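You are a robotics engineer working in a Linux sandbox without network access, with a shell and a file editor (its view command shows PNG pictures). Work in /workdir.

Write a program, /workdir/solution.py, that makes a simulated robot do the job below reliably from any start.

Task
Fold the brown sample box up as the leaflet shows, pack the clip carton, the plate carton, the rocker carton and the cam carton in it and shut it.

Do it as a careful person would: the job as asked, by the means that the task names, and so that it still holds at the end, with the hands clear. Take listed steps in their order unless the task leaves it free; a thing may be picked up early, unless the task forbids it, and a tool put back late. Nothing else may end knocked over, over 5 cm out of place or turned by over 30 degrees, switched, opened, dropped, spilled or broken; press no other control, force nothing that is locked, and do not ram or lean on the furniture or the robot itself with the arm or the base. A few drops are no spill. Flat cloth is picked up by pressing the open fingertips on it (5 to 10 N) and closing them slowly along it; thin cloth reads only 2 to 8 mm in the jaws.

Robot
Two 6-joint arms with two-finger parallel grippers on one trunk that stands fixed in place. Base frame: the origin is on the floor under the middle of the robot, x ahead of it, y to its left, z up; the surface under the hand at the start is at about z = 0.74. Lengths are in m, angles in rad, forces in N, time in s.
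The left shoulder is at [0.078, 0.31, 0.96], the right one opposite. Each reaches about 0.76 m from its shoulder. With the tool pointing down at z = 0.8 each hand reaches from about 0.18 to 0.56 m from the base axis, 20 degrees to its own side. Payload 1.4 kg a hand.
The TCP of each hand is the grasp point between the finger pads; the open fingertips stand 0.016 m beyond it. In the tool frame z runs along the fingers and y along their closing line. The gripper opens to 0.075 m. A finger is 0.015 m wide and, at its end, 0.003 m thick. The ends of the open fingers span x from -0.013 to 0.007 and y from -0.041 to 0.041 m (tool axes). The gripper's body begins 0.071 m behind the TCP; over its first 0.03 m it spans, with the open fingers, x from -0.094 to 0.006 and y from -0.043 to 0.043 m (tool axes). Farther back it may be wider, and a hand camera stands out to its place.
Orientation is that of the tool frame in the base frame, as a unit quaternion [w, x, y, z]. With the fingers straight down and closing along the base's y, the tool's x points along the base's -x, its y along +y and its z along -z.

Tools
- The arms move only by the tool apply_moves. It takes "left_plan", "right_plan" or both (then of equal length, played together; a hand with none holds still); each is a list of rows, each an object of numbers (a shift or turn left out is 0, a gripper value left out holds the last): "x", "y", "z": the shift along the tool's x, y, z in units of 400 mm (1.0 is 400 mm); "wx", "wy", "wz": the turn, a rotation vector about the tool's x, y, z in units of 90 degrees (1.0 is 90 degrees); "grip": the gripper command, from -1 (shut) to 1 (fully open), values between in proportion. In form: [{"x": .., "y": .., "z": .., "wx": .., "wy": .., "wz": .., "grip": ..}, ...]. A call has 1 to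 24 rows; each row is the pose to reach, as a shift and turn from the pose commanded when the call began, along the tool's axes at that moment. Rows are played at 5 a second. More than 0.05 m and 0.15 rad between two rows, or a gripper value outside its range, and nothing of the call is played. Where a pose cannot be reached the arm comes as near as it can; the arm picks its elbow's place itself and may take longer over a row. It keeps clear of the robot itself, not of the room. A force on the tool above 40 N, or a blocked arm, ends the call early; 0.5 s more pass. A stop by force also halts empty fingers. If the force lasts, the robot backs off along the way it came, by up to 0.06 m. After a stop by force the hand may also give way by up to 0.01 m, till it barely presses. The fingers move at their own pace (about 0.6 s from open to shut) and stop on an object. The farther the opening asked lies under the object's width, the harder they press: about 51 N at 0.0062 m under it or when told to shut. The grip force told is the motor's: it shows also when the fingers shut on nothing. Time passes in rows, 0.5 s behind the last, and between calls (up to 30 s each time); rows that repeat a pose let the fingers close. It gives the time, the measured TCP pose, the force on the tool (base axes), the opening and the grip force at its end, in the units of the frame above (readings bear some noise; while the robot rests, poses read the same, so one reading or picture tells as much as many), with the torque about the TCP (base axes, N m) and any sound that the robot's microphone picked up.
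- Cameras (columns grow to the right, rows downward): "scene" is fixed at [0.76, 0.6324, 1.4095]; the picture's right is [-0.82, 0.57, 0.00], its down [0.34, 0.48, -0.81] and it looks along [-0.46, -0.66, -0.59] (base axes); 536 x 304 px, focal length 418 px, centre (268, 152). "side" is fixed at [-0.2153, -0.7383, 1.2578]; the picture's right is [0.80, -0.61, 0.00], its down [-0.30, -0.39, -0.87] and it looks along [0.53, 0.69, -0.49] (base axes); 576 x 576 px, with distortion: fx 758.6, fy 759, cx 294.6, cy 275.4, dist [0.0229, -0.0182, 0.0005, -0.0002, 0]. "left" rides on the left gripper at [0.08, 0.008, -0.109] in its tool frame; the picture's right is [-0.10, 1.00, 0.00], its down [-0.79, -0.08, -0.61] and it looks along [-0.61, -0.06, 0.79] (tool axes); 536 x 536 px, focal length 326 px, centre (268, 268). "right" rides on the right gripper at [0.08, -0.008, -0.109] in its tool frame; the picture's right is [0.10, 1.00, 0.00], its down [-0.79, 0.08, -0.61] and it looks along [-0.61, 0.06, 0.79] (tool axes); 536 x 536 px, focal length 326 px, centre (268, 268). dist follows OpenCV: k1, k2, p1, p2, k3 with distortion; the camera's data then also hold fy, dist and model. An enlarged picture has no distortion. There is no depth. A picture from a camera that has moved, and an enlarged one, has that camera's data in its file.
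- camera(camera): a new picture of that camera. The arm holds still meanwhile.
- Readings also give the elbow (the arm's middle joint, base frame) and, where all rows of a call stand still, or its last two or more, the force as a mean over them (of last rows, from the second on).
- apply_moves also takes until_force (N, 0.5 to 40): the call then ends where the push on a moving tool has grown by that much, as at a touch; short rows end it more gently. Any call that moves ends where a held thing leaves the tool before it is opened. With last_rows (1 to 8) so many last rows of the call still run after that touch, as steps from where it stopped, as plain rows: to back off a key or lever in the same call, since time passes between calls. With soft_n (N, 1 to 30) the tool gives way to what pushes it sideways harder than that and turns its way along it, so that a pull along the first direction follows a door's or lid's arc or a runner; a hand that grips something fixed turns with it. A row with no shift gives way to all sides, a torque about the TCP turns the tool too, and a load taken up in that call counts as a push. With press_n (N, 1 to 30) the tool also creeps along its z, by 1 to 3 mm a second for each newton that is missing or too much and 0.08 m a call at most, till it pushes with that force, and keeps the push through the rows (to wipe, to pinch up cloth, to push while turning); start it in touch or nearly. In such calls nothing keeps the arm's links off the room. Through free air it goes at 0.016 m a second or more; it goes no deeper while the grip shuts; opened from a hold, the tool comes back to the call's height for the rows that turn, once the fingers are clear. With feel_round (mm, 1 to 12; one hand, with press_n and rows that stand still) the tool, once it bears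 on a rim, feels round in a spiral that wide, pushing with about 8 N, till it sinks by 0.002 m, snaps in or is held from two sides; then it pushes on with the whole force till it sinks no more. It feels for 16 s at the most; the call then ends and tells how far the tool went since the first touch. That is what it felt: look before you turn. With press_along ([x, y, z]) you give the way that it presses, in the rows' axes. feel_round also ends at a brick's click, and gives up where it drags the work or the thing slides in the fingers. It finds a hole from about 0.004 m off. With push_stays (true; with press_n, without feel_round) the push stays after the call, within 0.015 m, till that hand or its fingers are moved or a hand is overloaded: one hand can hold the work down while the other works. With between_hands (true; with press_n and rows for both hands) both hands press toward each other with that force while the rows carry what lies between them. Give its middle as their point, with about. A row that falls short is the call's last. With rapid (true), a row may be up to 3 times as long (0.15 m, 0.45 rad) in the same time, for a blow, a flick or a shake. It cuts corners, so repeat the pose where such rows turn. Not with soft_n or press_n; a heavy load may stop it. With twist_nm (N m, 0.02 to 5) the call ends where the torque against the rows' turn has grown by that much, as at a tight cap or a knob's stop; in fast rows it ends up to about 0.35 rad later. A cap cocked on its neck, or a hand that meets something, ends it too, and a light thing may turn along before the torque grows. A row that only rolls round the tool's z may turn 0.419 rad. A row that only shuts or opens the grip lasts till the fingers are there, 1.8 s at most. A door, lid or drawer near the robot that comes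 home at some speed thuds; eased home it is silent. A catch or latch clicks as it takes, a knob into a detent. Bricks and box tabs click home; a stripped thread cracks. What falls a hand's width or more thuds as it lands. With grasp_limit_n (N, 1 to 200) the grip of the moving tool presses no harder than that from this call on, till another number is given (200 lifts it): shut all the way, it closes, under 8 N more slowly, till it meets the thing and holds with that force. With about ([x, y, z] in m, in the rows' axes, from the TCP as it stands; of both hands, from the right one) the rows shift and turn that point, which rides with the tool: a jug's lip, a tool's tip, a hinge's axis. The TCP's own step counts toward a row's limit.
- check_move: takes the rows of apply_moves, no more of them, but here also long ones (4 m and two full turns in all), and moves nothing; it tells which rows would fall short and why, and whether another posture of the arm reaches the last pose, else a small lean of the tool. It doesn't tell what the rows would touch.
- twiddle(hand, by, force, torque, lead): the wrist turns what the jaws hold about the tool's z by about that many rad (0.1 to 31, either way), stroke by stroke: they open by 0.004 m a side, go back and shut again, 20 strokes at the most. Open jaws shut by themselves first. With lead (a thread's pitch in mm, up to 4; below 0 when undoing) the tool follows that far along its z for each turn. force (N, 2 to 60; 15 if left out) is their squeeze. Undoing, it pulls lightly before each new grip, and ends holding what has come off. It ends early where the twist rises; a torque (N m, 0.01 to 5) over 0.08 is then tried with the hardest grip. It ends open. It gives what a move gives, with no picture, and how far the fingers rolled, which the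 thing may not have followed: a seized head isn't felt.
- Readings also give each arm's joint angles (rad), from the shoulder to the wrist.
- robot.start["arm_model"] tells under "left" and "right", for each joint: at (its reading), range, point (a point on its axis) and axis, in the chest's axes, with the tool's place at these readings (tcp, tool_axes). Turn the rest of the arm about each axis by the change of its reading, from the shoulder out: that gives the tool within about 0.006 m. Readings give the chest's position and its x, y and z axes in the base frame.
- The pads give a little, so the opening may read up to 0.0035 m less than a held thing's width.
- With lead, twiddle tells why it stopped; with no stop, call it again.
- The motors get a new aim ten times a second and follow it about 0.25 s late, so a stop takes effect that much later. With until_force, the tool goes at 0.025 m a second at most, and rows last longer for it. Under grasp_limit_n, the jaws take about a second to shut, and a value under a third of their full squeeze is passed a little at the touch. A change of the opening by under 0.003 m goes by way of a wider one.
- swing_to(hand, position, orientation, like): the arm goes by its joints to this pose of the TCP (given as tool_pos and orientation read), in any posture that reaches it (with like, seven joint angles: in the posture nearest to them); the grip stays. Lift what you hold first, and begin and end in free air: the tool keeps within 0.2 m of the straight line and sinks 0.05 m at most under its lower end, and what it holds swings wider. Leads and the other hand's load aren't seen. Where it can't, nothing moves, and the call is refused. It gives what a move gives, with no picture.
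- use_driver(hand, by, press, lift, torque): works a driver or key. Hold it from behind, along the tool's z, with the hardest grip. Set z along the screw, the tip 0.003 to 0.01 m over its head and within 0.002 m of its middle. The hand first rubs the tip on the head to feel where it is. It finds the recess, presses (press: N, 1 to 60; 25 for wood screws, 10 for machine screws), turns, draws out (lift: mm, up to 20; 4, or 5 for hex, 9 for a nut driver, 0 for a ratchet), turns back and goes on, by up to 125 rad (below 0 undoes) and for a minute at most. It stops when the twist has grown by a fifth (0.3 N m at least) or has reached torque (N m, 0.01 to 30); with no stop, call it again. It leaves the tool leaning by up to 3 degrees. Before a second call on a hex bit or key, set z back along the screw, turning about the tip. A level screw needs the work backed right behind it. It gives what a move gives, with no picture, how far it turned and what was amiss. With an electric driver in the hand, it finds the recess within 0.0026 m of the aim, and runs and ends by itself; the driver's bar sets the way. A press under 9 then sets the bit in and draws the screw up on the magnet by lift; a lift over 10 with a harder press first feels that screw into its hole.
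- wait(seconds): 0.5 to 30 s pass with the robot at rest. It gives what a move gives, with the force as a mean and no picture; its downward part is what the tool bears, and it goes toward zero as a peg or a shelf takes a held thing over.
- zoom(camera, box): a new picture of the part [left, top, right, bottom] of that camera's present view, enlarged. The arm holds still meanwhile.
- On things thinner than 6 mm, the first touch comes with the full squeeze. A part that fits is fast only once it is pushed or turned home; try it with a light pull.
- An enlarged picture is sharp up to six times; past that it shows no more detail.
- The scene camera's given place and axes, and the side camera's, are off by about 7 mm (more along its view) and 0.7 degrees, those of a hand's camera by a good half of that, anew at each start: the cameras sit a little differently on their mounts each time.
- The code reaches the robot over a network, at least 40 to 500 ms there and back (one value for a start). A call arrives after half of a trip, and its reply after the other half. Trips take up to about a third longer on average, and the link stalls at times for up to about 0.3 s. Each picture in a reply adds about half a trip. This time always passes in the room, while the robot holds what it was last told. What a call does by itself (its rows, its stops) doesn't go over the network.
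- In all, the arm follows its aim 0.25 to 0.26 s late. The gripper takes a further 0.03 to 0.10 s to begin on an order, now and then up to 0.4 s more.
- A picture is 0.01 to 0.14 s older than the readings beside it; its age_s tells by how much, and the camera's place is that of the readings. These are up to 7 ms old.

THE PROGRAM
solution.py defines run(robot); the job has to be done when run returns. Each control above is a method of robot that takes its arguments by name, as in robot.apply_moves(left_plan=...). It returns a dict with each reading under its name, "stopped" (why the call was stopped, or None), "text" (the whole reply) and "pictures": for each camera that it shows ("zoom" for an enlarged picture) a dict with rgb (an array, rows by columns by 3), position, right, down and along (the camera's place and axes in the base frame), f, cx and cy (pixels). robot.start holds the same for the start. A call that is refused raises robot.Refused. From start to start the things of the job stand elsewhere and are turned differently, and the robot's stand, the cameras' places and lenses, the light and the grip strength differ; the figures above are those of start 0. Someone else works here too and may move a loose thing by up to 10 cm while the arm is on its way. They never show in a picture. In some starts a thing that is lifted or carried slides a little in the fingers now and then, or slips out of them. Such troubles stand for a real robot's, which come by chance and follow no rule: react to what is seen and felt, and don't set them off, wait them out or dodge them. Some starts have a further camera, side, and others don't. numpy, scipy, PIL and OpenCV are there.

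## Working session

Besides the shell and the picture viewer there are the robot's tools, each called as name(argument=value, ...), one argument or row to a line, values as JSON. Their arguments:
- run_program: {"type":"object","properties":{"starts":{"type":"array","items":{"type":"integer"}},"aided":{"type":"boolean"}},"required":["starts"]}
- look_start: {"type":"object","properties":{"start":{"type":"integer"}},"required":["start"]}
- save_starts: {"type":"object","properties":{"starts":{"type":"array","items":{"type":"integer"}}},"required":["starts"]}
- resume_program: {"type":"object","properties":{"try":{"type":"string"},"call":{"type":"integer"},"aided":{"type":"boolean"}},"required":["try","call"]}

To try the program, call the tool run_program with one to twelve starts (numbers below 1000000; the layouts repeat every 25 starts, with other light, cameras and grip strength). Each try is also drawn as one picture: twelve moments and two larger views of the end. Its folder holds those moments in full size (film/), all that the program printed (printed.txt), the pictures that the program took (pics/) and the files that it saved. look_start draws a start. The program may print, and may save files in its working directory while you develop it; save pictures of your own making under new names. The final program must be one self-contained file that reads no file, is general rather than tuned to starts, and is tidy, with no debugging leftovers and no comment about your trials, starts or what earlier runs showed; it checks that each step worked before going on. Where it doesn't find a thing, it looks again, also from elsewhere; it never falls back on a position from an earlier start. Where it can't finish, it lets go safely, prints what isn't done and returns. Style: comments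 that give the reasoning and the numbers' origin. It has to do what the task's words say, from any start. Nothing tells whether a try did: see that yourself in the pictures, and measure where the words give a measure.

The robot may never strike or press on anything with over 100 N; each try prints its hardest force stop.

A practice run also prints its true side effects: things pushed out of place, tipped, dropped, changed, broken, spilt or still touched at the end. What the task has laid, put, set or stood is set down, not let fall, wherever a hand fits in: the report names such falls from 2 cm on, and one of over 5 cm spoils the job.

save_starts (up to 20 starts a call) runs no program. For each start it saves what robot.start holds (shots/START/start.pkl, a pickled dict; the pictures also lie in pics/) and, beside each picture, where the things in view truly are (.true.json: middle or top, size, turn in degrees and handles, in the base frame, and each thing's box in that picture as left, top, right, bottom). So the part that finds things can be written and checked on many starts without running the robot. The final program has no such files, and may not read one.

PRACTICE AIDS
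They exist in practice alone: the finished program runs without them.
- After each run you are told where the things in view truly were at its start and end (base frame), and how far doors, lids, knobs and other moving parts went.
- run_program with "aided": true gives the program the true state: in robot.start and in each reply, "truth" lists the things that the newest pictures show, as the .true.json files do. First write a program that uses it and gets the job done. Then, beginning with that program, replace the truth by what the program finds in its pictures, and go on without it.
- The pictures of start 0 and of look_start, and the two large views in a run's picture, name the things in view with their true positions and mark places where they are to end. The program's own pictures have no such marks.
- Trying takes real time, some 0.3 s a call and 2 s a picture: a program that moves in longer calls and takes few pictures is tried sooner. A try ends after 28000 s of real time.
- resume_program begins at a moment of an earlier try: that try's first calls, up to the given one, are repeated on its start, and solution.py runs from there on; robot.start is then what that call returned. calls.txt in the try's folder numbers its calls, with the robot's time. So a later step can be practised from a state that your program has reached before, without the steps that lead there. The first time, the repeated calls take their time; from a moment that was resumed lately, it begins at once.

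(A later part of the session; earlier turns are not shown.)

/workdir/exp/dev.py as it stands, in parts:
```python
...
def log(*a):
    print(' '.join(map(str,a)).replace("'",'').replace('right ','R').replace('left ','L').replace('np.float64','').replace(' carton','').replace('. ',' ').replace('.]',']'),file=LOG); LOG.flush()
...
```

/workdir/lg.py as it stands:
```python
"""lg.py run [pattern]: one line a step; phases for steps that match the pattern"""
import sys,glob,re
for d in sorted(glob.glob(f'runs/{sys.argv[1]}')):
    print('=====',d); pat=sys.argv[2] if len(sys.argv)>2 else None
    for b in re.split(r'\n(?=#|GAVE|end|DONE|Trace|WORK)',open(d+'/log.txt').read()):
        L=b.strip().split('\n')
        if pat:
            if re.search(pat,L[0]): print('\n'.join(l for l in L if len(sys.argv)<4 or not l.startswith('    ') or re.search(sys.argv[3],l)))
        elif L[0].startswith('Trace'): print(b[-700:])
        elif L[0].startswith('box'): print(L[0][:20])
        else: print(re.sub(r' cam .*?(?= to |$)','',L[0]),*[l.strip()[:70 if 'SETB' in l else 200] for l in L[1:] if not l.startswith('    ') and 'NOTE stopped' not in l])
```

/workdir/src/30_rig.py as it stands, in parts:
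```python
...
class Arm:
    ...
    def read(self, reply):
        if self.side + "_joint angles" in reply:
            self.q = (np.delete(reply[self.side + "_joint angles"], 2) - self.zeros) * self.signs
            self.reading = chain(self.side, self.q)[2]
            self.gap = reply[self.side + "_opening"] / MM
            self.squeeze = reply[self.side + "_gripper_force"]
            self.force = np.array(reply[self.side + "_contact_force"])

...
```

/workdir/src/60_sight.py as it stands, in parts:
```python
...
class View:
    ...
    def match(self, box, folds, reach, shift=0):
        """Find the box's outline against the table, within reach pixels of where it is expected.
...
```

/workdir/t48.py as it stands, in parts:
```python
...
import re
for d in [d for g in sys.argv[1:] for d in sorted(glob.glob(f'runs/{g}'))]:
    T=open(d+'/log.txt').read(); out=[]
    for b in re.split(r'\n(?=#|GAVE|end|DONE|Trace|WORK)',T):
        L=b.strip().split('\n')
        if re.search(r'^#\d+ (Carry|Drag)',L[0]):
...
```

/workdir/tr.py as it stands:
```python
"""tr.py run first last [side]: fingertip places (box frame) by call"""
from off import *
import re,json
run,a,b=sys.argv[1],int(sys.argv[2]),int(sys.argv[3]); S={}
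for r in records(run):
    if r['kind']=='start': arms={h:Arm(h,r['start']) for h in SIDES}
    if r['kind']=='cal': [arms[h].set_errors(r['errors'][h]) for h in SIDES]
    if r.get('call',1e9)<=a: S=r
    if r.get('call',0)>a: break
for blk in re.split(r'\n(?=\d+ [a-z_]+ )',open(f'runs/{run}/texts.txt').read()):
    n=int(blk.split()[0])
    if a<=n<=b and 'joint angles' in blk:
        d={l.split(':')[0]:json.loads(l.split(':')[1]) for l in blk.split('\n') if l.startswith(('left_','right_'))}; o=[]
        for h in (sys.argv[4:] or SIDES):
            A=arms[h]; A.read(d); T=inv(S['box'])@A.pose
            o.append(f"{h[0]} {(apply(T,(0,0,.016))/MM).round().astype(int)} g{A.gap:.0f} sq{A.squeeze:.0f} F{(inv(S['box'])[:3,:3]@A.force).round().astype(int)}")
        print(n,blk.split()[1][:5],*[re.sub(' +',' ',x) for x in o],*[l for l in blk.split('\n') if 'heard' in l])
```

```bash
cd /workdir && python3 lg.py 069_start150 '#(6[3-9].|7..) ' 'look|lift' | cut -c1-170; python3 lg.py 069_start154 'Roll|inner' | cut -c1-210; python3 lg.py 069_start166 '#(7[5-9].|8..) ' 'xx' | cut -c1-120 | tr '\n' ' '
```

```text
===== runs/069_start150
#636 Shift box l42 cam -90 lean 1>-180 x-77 | to 360,-60,-40
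    look 2: [0.0, 0.0] [0.9 0.6 0.1] []
  => 361,-58,-40 {}
#648 LiftLid back wall r20 cam -90 lean 0>90 x72 | cam -176 lean 32>150 x-31 
  NOTE stopped in row 8 (Rhand): the held thing Lthe tool; the commanded pose is now the measured one
    lift: err 0,7,1 gap 0/3 sq 39 F -1,-3,-1 
    look 2: [0.0, 0.0] [0.8 0.7 0.1] [(0, (0.2))]
  => 362,-58,-39 {lid flap: 49, Llid wing: 86}
#668 LiftLid back wall r19 cam -90 lean 0>90 x72 | cam -176 lean 32>150 x-31 
  NOTE stopped in row 9 (Lhand): the force on the tool passed its limit at 40 N (the readings are from after the stop); the commanded pose is now the measured one
  SETBACK lift stopped in row 9 (Lhand): the force on the tool passed its limit at 40 N (the readings
    look 2: [0.03, 0.0] [21 21  5] [(20, (8.0))]
    look 3: [0.61, 0.54, 0.87] [3.4 4  3.4] [(0, (8.0))]
  NOTE stopped (Rhand): the held thing Lthe tool; the commanded pose is now the measured one
    look 4: [0.54, 0.0, 0.0, 0.0] [ 7.1 13.9  3.4] [(2, (2.0)), (96, (6.0)), (89, (7.6))]
    look 5: [0.62, 0.0, 0.0, 0.0, 0.0] [10.9 17.1  2.7] [(7, (2.6)), (94, (7.1)), (97, (5.6))]
  => 345,-564,-18 {back wall: 7, lid flap: 94, Llid wing: 97, Rlid wing: 0} OFF 35,-541,-13 TRUE {back wall: 13, Llid wing: 69, lid flap: 27, Rlid wing: 74}
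#692 Carry plate r17 cam -163 lean 30>-163 x-89 | to 360,25,0
  REPLAN
  => 280,-504,-7 {} OFF 35,-541,-13 TRUE {back wall: 13, Llid wing: 69, lid flap: 27, Rlid wing: 74}
#696 Carry plate r20 cam 101 lean 15>101 x-80 | to 360,25,0
  REPLAN
  => 280,-500,0 {} OFF 35,-541,-13 TRUE {back wall: 13, Llid wing: 69, lid flap: 27, Rlid wing: 74}
#699 Carry plate r21 cam -162 lean 30>-162 x-87 | to 360,25,0
  REPLAN
  => 281,-505,-12 {} OFF 35,-541,-13 TRUE {back wall: 13, Llid wing: 69, lid flap: 27, Rlid wing: 74}
#702 Carry plate r18 cam 96 lean 15>96 x-79 | to 360,25,0
  REPLAN
  => 280,-500,1 {} OFF 35,-541,-13 TRUE {Llid wing: 69, lid flap: 27, Rlid wing: 74}
#705 Carry plate r22 cam -161 lean 30>-161 x-86 | to 360,25,0
  REPLAN
  => 280,-505,-10 {} OFF 35,-541,-13 TRUE {Llid wing: 69, lid flap: 27, Rlid wing: 74}
#708 Carry plate r20 cam 98 lean 15>98 x-81 | to 360,25,0
  REPLAN
  => 280,-499,0 {} OFF 35,-541,-13 TRUE {Llid wing: 69, lid flap: 27, Rlid wing: 74}
#711 Carry plate r20 cam -162 lean 30>-162 x-87 | to 360,25,0
  REPLAN
  => 279,-505,-8 {} OFF 35,-541,-13 TRUE {Llid wing: 69, lid flap: 27, Rlid wing: 74}
===== runs/069_start154
#391 Pinch inner wall l43 cam -179 lean 16>172 x2 | 
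    near: err 1,0,5 gap 75/75 sq 0 F 0,1,2 
    press: err -3,3,-4 gap 75/75 sq 0 F 1,0,21 
    grip: err -4,1,-4 gap 67/70 sq 12 F 2,2,21 
    lift: err -4,8,-7 gap 50/66 sq 2 F -2,3,17 
    open: err -3,16,-2 gap 74/75 sq 0 F -2,3,10 
    leave: err 0,-1,-4 gap 75/75 sq 0 F -5,0,0 
    look 2: [0.0, 0.0] [0.7 0.7 0.1] [(10, (1.5))]
  => 399,-90,-28 {wall top: 10}
#406 Pinch inner wall l42 cam -179 lean 16>172 x2 | 
    near: err 3,1,4 gap 75/75 sq 0 F -1,0,1 
    press: err -3,3,-4 gap 75/75 sq 0 F -3,0,21 
    grip: err -4,1,-4 gap 67/70 sq 10 F 0,3,21 
    lift: err -3,7,-6 gap 51/64 sq 4 F 2,1,17 
    open: err -3,14,-2 gap 74/75 sq 0 F -3,2,10 
    leave: err 1,0,-3 gap 75/75 sq 0 F 7,-1,0 
    look 2: [0.0, 0.0] [0.7 0.7 0.1] [(12, (1.4))]
  => 397,-95,-28 {}
#421 Pinch inner wall l42 cam 180 lean 16>-180 x2 | 
    near: err 1,1,3 gap 75/75 sq 0 F 1,0,1 
    press: err -3,4,-4 gap 74/75 sq 0 F -1,1,21 
    grip: err -3,1,-4 gap 68/70 sq 11 F 1,3,20 
    lift: err -3,7,-6 gap 49/63 sq 3 F -3,3,18 
    open: err -2,13,-1 gap 74/75 sq 0 F -3,3,10 
    leave: err 0,1,-4 gap 75/75 sq 0 F -3,1,-1 
    look 2: [0.0, 0.0] [0.6 0.7 0.1] [(15, (1.4))]
  => 395,-100,-27 {wall top: 15}
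#436 Roll front wall l7 cam -163 lean 44>133 x-49 | cam -134 lean 18>-30 x-0 cam 130 lean 0>-180 x62 
    down: err 2,2,3 gap 4/3 sq 0 F -1,0,2 
    raise: err 1,-4,3 gap 73/75 sq 0 F -2,2,1 {Rback ear: 93, Rfront ear: 87, Rside: 79, inner wall: 10, wall top: 34, front wall: 74, Lback ear: 91, Lfront ear: 88, Lside: 79} 
    over: err 1,6,10 gap 52/50 sq 1 F -6,3,9 {Rfront ear: 95, wall top: 39, front wall: 90, Lfront ear: 95} 
    tuck: err 1,9,23 gap 49/50 sq 1 F -8,10,17 {Rfront ear: 93, inner wall: 13, wall top: 43, front wall: 88} 
    close: err 2,8,36 gap 37/37 sq 0 F -11,9,25 
    push: err 15,15,29 gap 23/27 sq 0 F -4,1,20 
    shut: err 16,0,33 gap 0/12 sq 42 F -5,2,18 {inner wall: 2, wall top: 39} 
    push: err 16,15,29 gap 23/27 sq 0 F -4,4,17 
    shut: err 17,-2,33 gap 0/12 sq 42 F -5,2,18 {Rfront ear: 98, front wall: 92, Lfront ear: 99, Lside: 77} 
    push: err 16,14,29 gap 23/27 sq 0 F -3,3,19 
    shut: err 17,-1,34 gap 0/12 sq 39 F -6,1,20 {Rside: 77, wall top: 37} 
  SETBACK shut the front wall is not in the jaws
    look 2: [0.0, 0.0] [0.8 0.8 0.1] [(53, (0.7)), (27, (4.9)), (-2, (5.6))]
  => 380,-124,-24 {front wall: 53, wall top: 27, Lside: 76} TRUE {inner wall: 3, wall top: 22}
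===== runs/069_start166 #751 Carry cam l11 cam -142 lean 0>-180 x-93 | to 361,-17,-37   => 362,-17,-36 {} #767 Carry clip l24 cam -100 lean 15>-100 x-38 | to 377,-102,-37   REPLAN   => 638,219,36 {} #771 Drag rocker l18 cam -97 lean 48>176 x199 | to 465,85,164   REPLAN   => 651,-35,-18 {} #774 Drag rocker l18 cam -98 lean 48>175 x197 | to 465,85,-18   REPLAN   => 658,-34,-17 {} #776 Drag rocker l18 cam -98 lean 48>176 x202 | to 465,85,-17   => 660,-31,-12 {} #798 Drag rocker l18 cam -97 lean 48>176 x202 | to 465,85,-12   => 661,-31,-23 {} #819 Drag rocker l18 cam -97 lean 48>176 x202 | to 465,85,-23   REPLAN   => 656,-34,-20 {} #822 Drag rocker l18 cam -98 lean 48>175 x200 | to 465,85,-19   REPLAN   => 661,-36,-18 {} 
```

```bash
cd /workdir && cat mont.py | head -20; python3 mont.py 069_start154 zoom 0:4 440; python3 lg.py '069*' 'Roll' 'raise|over|tuck' | sed -E 's/ ?[RL](side|front ear|back ear): [0-9]+,?//g; s/cam .*//; s/front wall/fw/; s/wall top/wt/; s/inner wall/iw/' | grep -v "=>" | cut -c1-100; python3 tr.py 069_start166 777 794 left
```

```text
import sys,glob,cv2,numpy as np,os
d=sorted(glob.glob('runs/'+(sys.argv[1] if len(sys.argv)>1 and sys.argv[1]!='-' else '')+'*'),key=lambda s:int(s[5:].split('_')[0]))[-1]
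pat=sys.argv[2] if len(sys.argv)>2 else ''
fs=[f for f in sorted(glob.glob(d+'/pics/*'+pat.replace('sq','zoom')+'.png')) if '/000_' not in f]
if pat=='sq': fs=[f for f in fs if (lambda s:abs(s[0]-s[1])<20)(cv2.imread(f).shape)]
fs=(eval('fs['+sys.argv[3]+']') if ':' in sys.argv[3] else [fs[int(i)] for i in sys.argv[3].split(',')]) if len(sys.argv)>3 else fs[-8:]
w=int(sys.argv[4]) if len(sys.argv)>4 else 330; n=min(len(fs),1340//w)
ims=[]
for f in fs:
    im=cv2.imread(f); im=cv2.resize(im,(w,im.shape[0]*w//im.shape[1]),interpolation=cv2.INTER_AREA); cv2.putText(im,os.path.basename(f)[:-4],(3,14),0,.5,(0,255,255),1); ims.append(im)
h=max(i.shape[0] for i in ims); ims=[np.pad(i,((0,h-i.shape[0]),(0,0),(0,0))) for i in ims]; ims+=[ims[0]*0]*(-len(ims)%n)
cv2.imwrite('v/m.png',np.vstack([np.hstack(ims[i:i+n]) for i in range(0,len(ims),n)])); print(d,len(fs))
runs/069_start154 4
===== runs/069_start150
#419 Roll fw l13 
    raise: err 2,-2,3 gap 73/75 sq 0 F 1,2,1 { fw: 73, wt: 35, iw: 10,} 
    over: err 2,4,4 gap 52/50 sq 0 F -3,0,7 { fw: 93, wt: 48, iw: 14} 
    tuck: err 2,4,11 gap 50/50 sq 2 F -3,3,9 { iw: 31} 
  NOTE heard: click, click
===== runs/069_start151
#353 Roll fw l12 
    raise: err 3,-3,4 gap 73/75 sq 0 F 4,3,-1 { fw: 76, wt: 29, iw: 13} 
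    over: err 2,3,2 gap 52/50 sq 1 F 1,2,4 { fw: 93, wt: 42, iw: 20} 
    tuck: err 2,3,10 gap 50/50 sq 2 F -1,2,8 { wt: 44, iw: 36} 
  NOTE heard: click, click
===== runs/069_start152
#364 Roll fw l7 
    raise: err 0,-4,7 gap 73/75 sq 0 F 1,2,-1 {fw: 70, wt: 34, iw: 12,} 
    over: err 1,1,10 gap 50/50 sq 1 F -2,3,7 {fw: 90, wt: 41, iw: 15,} 
    tuck: err 1,1,4 gap 50/50 sq 1 F -1,0,5 {fw: 87, wt: 47, iw: 50,} 
  NOTE heard: click, click
===== runs/069_start154
#436 Roll fw l7 
    raise: err 1,-4,3 gap 73/75 sq 0 F -2,2,1 { iw: 10, wt: 34, fw: 74,} 
    over: err 1,6,10 gap 52/50 sq 1 F -6,3,9 { wt: 39, fw: 90,} 
    tuck: err 1,9,23 gap 49/50 sq 1 F -8,10,17 { iw: 13, wt: 43, fw: 88} 
  SETBACK shut the fw is not in the jaws
===== runs/069_start156
#404 Roll fw l13 
    raise: err 2,-5,7 gap 73/75 sq 0 F -1,3,3 { iw: 11, wt: 35, fw: 73,} 
    over: err 2,1,7 gap 50/50 sq 1 F -1,1,6 { iw: 20, wt: 42, fw: 92,} 
    tuck: err 2,1,4 gap 50/50 sq 1 F 0,2,7 { iw: 53,} 
  NOTE heard: click, click
===== runs/069_start159
#473 Roll fw l15 
    raise: err 4,-3,5 gap 73/75 sq 0 F 3,2,-1 { fw: 72, wt: 40, iw: 9,} 
    over: err 2,3,5 gap 50/50 sq 1 F -1,2,6 { fw: 93, wt: 51, iw: 15,} 
    tuck: err 1,5,10 gap 50/50 sq 1 F -4,5,11 { wt: 53, iw: 31,} 
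  NOTE heard: click, click
===== runs/069_start162
#375 Roll fw l16 
    raise: err 3,-2,5 gap 73/75 sq 0 F 2,3,0 { iw: 10, wt: 36, fw: 72,} 
    over: err 2,2,4 gap 52/50 sq 1 F -3,1,6 {iw: 15, wt: 51, fw: 94,} box -3,1,0
    tuck: err 2,4,9 gap 52/50 sq 1 F -4,3,10 {iw: 32, wt: 55,} 
  NOTE heard: click, click
===== runs/069_start166
#392 Roll fw l10 
    raise: err 1,-3,2 gap 73/75 sq 0 F -1,1,0 { fw: 78, iw: 10, wt: 33,} 
    over: err 1,4,1 gap 52/50 sq 1 F 2,2,4 { fw: 93, iw: 15, wt: 51,} 
    tuck: err 2,6,7 gap 52/50 sq 1 F -2,3,9 { iw: 45, wt: 46} 
  NOTE heard: click, click
  NOTE stopped in row 1 (Rhand): the arm was blocked; the commanded pose is now the measured one
  SETBACK held stopped in row 1 (Rhand): the arm was blocked; the commanded pose is now the measured
777 swing l [215 192 80] g4 sq0 F[-4 -1 0]
779 apply l [215 191 39] g4 sq0 F[-6 -2 2]
780 apply l [214 193 26] g4 sq0 F[0 0 7]
781 apply l [ 48 175 5] g4 sq0 F[4 2 0]
782 apply l [-25 170 5] g4 sq0 F[2 0 0]
783 apply l [-24 168 3] g4 sq0 F[-7 0 7]
784 apply l [-17 170 3] g4 sq0 F[-9 0 12]
785 apply l [-12 173 3] g4 sq0 F[-8 0 8]
786 apply l [-25 171 5] g4 sq0 F[ 2 0 -1]
787 apply l [-14 173 70] g4 sq0 F[ 0 0 -1]
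788 swing l [-221 219 200] g4 sq0 F[ 1 0 -1]
789 swing l [-221 218 200] g4 sq0 F[ 0 -1 -2]
791 swing l [-221 218 200] g4 sq0 F[ 0 0 -1]
792 swing l [-86 245 244] g4 sq0 F[-1 1 -2]
794 swing l [-83 245 245] g4 sq0 F[-2 0 -1]
```

View /workdir/v/m.png

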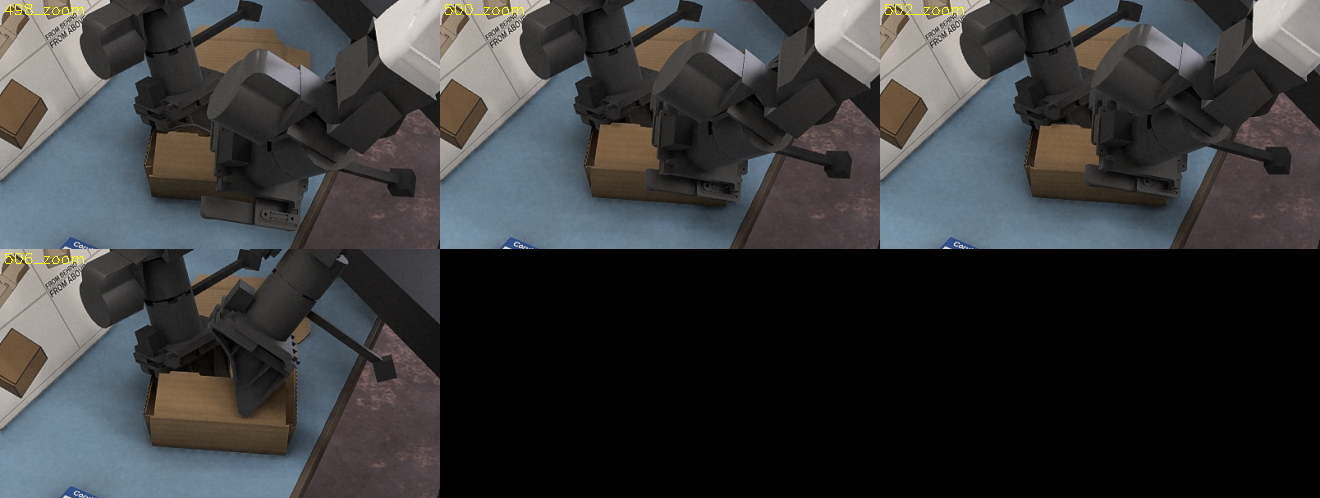

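```bash
cd /workdir && cat > sh.py <<'E'
"""sh.py glob: Shut attempts, tersely"""
import sys,glob,re
for d in [d for g in sys.argv[1:] for d in sorted(glob.glob(f'runs/{g}'))]:
    T=open(d+'/log.txt').read()
    for b in re.split(r'\n(?=#|GAVE|end|DONE|Trace|WORK)',T):
        L=b.strip().split('\n')
        if re.search(r'^#\d+ Shut',L[0]):
            print(d[-3:],L[0].replace('cam ','').replace('lean ',''),end='')
            for l in L[1:]:
                m=re.match(r'    (\w+): err (\S+) gap (\S+) sq \S+ F (\S+)',l)
                if m and m[1] not in('down','raise','lower','leave'): print('\n  ',m[1],m[2],'F',m[4],*re.findall(r'box \S+',l),end='')
                m=re.match(r' +b (\d+) T (\d+) f (\d+) edge (\S+) end \S+ tips (\S+) (\S+)',l)
                if m: print(f' b{m[1]} T{m[2]} f{m[3]} e{m[4]} t{m[6]}',end='')
                if 'SETBACK' in l or 'NOTE' in l: print(' ',l.strip()[:70],end='')
            print()
E
python3 sh.py '069*'
```

```text
151 #751 Shut lid r22 160 48>-132 x-20 | 180 55>90 x76 -67 50>60 x65 
   wings -1,4,-1 F -2,-2,1 b90 T149 f60 e78,102 t94,103
   catch -1,3,-2 F 1,2,0 b90 T155 f67 e80,83 t72,89
   curl -2,-4,-2 F 0,1,1 b84 T154 f99 e58,74 t53,81
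   tuck -2,-2,-2 F 1,1,2 b86 T168 f99 e62,39 t60,47
   enter -2,-7,-2 F 0,1,4 b87 T172 f91 e67,29 t69,63
   home -3,-8,-5 F 0,-3,3 b88 T181 f87 e66,8 t74,45 b88 T181 f87 e66,8 t28,204
152 #711 Shut lid r19 160 48>-132 x-20 | 155 45>65 x80 -115 35>30 x63 
   wings -2,5,-2 F 2,-1,2 box -3,0,0 b90 T150 f64 e78,99 t97,103
   catch -5,0,-3 F 2,2,-1 box -3,-1,0 b90 T156 f68 e81,79 t75,87
   curl -5,-4,-3 F 0,3,1 box -3,-1,0 b84 T155 f98 e59,72 t56,81
   tuck -4,-3,-3 F -1,0,1 box -3,-1,0 b86 T170 f99 e62,35 t62,46
   enter -8,-5,-7 F 1,0,1 box -3,-1,0 b88 T176 f90 e67,21 t74,58
   home -9,-5,-4 F 0,-2,2 box -3,-1,0 b89 T180 f89 e66,9 t79,46 b88 T181 f87 e66,9 t30,205
156 #789 Shut lid r12 160 48>-132 x-20 | 180 55>90 x76 113 50>60 x65 
   wings -2,4,-1 F -3,-3,1 b90 T152 f60 e81,94 t96,103
   catch -4,0,-4 F -8,-4,1 b90 T159 f72 e80,68 t73,86
   curl -3,5,-1 F 0,2,2 b85 T160 f73 e76,67 t63,84
   curl -2,4,-1 F 0,3,3 b85 T160 f74 e75,66 t62,85
   curl -2,1,-1 F 0,4,2 b84 T159 f83 e70,66 t59,84
   tuck 5,-2,23 F -3,2,7 b84 T159 f89 e66,63 t61,73
   tuck 6,-3,22 F -3,2,8 box 3,0,-1 b85 T160 f90 e67,62 t60,71
   tuck 6,-4,22 F -4,3,6 b86 T160 f90 e67,60 t60,72
   enter 5,-9,18 F -1,-1,9 b86 T163 f90 e67,53 t70,82
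   home 5,-9,24 F -4,-3,12 b90 T166 f65 e85,52 t75,73 b51 T97 f65 e-53,190 t30,205
156 #830 Shut lid r13 158 52>-129 x-2 | 180 35>90 x76 -90 50>60 x64 
   wings -5,-5,-12 F 0,-2,-1 box -2,5,-2 b90 T154 f65 e80,86 t65,138
   catch -3,2,-4 F 6,4,1 box -4,8,0 b84 T160 f70 e77,69 t66,87
   curl -2,2,-5 F -2,2,0 box -4,8,0 b85 T160 f107 e56,58 t53,80
   tuck -1,-3,3 F -3,0,4 box -4,7,0 b86 T169 f116 e51,39 t54,53
   enter -2,-10,27 F -2,2,15 box -4,7,0 b84 T154 f115 e48,73 t49,87
   home 0,-11,28 F -4,-1,13 box -2,7,0 b85 T160 f115 e51,60 t53,74 b52 T100 f68 e-44,185 t23,199
156 #863 Shut lid r14 158 52>-129 x-2 | 180 35>90 x76 -90 50>60 x64 
   wings -5,-5,-12 F -2,-3,1 box -2,5,-2 b88 T155 f68 e78,83 t65,138
   catch -3,1,-3 F -2,-1,0 box -4,5,-2 b84 T159 f70 e77,70 t67,87
   curl -2,1,-3 F -2,2,2 box -4,5,-2 b84 T159 f98 e61,62 t55,82
   tuck -1,-3,5 F -3,0,4 box -3,5,-2 b86 T168 f109 e56,41 t56,55
   tuck -1,-5,4 F -1,1,2 box -3,5,-1 b86 T168 f113 e53,41 t54,53
   enter -3,-11,25 F 1,4,14 box -3,5,-1 b84 T155 f115 e48,71 t51,85
   home 0,-12,26 F -3,-1,13 box 0,5,-2 b84 T160 f114 e51,58 t55,72 b51 T99 f68 e-46,185 t23,202
159 #845 Shut lid r26 160 48>-132 x-20 | 155 55>65 x81 144 50>60 x69 
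   wings -2,4,0 F 0,-1,2 box 9,0,-2 b91 T151 f66 e79,93 t96,104
   catch -1,2,-2 F 2,1,0 box 16,11,3 b88 T156 f83 e71,74 t64,88
   curl -1,1,-2 F -1,1,1 box 16,11,3 b84 T156 f108 e53,68 t50,82
   tuck -1,-7,5 F -1,-1,5 box 16,11,3 b86 T164 f126 e45,50 t46,53
   enter -1,-13,13 F -3,0,12 box 16,11,3 b85 T162 f107 e56,55 t57,76
   home 0,-7,12 F -3,-3,12 box 19,13,3 b86 T170 f91 e67,34 t65,61 b86 T170 f91 e67,36 t17,203
159 #879 Shut lid r29 158 52>-129 x-2 | 155 35>65 x79 144 50>60 x69 
   wings -9,0,-9 F -1,0,0 b85 T156 f70 e75,79 t73,142
   catch -4,-2,-4 F -1,-2,0 b85 T158 f71 e76,73 t68,86
   curl -4,-4,-3 F 0,3,1 b84 T158 f103 e57,65 t54,80
   tuck -4,-6,-3 F 0,1,2 b86 T171 f108 e56,33 t57,46
   enter -5,-6,2 F -2,0,7 b86 T171 f92 e66,32 t63,66
   home -6,-9,11 F -5,-3,11 b87 T172 f91 e67,31 t66,60 b86 T171 f91 e67,33 t26,204
159 #917 Shut lid r25 158 52>-129 x-2 | 155 35>65 x79 144 50>60 x69 
   wings -9,0,-9 F -1,-1,0 box -8,26,-13 b84 T150 f70 e70,95 t47,142
   catch -2,10,-2 F -5,-2,1 box -8,26,-13 b84 T157 f85 e68,70 t60,86
   curl -2,9,-3 F -1,3,2 box -5,23,-11 b84 T155 f117 e47,70 t48,77
   curl -2,0,-3 F 0,4,2 box -5,21,-10 b84 T152 f124 e41,76 t39,75
   tuck -1,-3,1 F 0,2,3 box -4,21,-9 b86 T165 f127 e44,49 t41,44
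   enter -2,-11,27 F -5,3,18 box -4,20,-9 b82 T148 f120 e40,85 t43,88
   home 2,-13,29 F -6,1,16 box 0,19,-8 b84 T154 f119 e45,71 t47,74 b52 T103 f74 e-36,179 t13,204
162 #744 Shut lid r25 160 48>-132 x-20 | 180 55>90 x76 144 50>60 x69 
   wings -4,5,-4 F -5,-5,0 b90 T151 f47 e84,104 t98,100
   catch -2,2,-3 F -6,-5,0 b88 T156 f63 e82,80 t78,83
   curl -3,-6,-3 F 1,2,1 b84 T156 f100 e58,70 t56,75
   tuck -3,-7,-5 F -1,-1,1 b86 T171 f104 e59,33 t59,38
   enter -6,-10,-11 F 4,2,2 b88 T178 f89 e66,15 t69,54
   home -5,-9,-4 F 0,-3,4 box -1,3,-1 b88 T180 f87 e66,10 t71,46 b88 T180 f87 e66,10 t26,204
```

```bash
cd /workdir && python3 mont.py 069_start156 zoom 4,9,12,13,17,18,19,20 330; cp v/m.png v/a.png; python3 mont.py 069_start159 zoom 4:12 330; python3 -c "
import cv2,numpy as np
cv2.imwrite('v/m.png',np.vstack([cv2.imread('v/a.png'),cv2.imread('v/m.png')]))"; python3 tr.py 069_start159 846 862 | cut -c1-120
```

```text
runs/069_start156 8
runs/069_start159 8
846 apply r [-44 22 99] g4 sq0 F[0 0 0] l [ 16 289 203] g4 sq0 F[1 0 0]
847 swing r [-45 22 98] g4 sq0 F[ 0 -1 1] l [87 59 87] g4 sq0 F[-6 1 1]
849 apply r [-44 21 99] g4 sq0 F[0 0 0] l [77 32 63] g4 sq0 F[-3 1 2]
850 apply r [-45 22 98] g4 sq0 F[-1 -1 0] l [78 34 48] g2 sq0 F[ 3 0 12]
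851 swing r [ -21 -256 146] g4 sq0 F[ 2 -1 2] l [77 34 48] g2 sq0 F[ 2 1 13]
852 apply r [ -22 -256 146] g74 sq0 F[0 0 0] l [77 34 48] g2 sq0 F[ 2 1 13]
853 apply r [ 13 -218 79] g74 sq0 F[-1 -1 1] l [77 34 48] g2 sq0 F[ 1 0 12]
854 apply r [ 8 9 159] g75 sq0 F[ 1 -1 1] l [77 34 48] g2 sq0 F[-2 0 13]
855 apply r [ 4 58 107] g75 sq1 F[ 0 -1 2] l [77 34 48] g2 sq0 F[-1 1 13]
857 apply r [ 5 56 113] g75 sq0 F[0 0 6] l [78 35 47] g2 sq0 F[-3 1 13]
858 apply r [ 8 62 116] g75 sq0 F[0 0 4] l [84 62 69] g3 sq0 F[-2 0 -4]
859 swing r [ 8 63 116] g75 sq0 F[1 0 3] l [76 89 88] g4 sq0 F[ 4 -2 -1]
860 apply r [ 7 62 114] g75 sq0 F[1 0 4] l [64 71 64] g4 sq0 F[-6 1 1]
861 apply r [ 6 63 113] g75 sq0 F[1 1 2] l [66 74 42] g2 sq0 F[ 2 -2 18]
862 apply r [ 5 50 93] g49 sq0 F[2 1 0] l [66 74 42] g2 sq0 F[ 2 -1 18]
```

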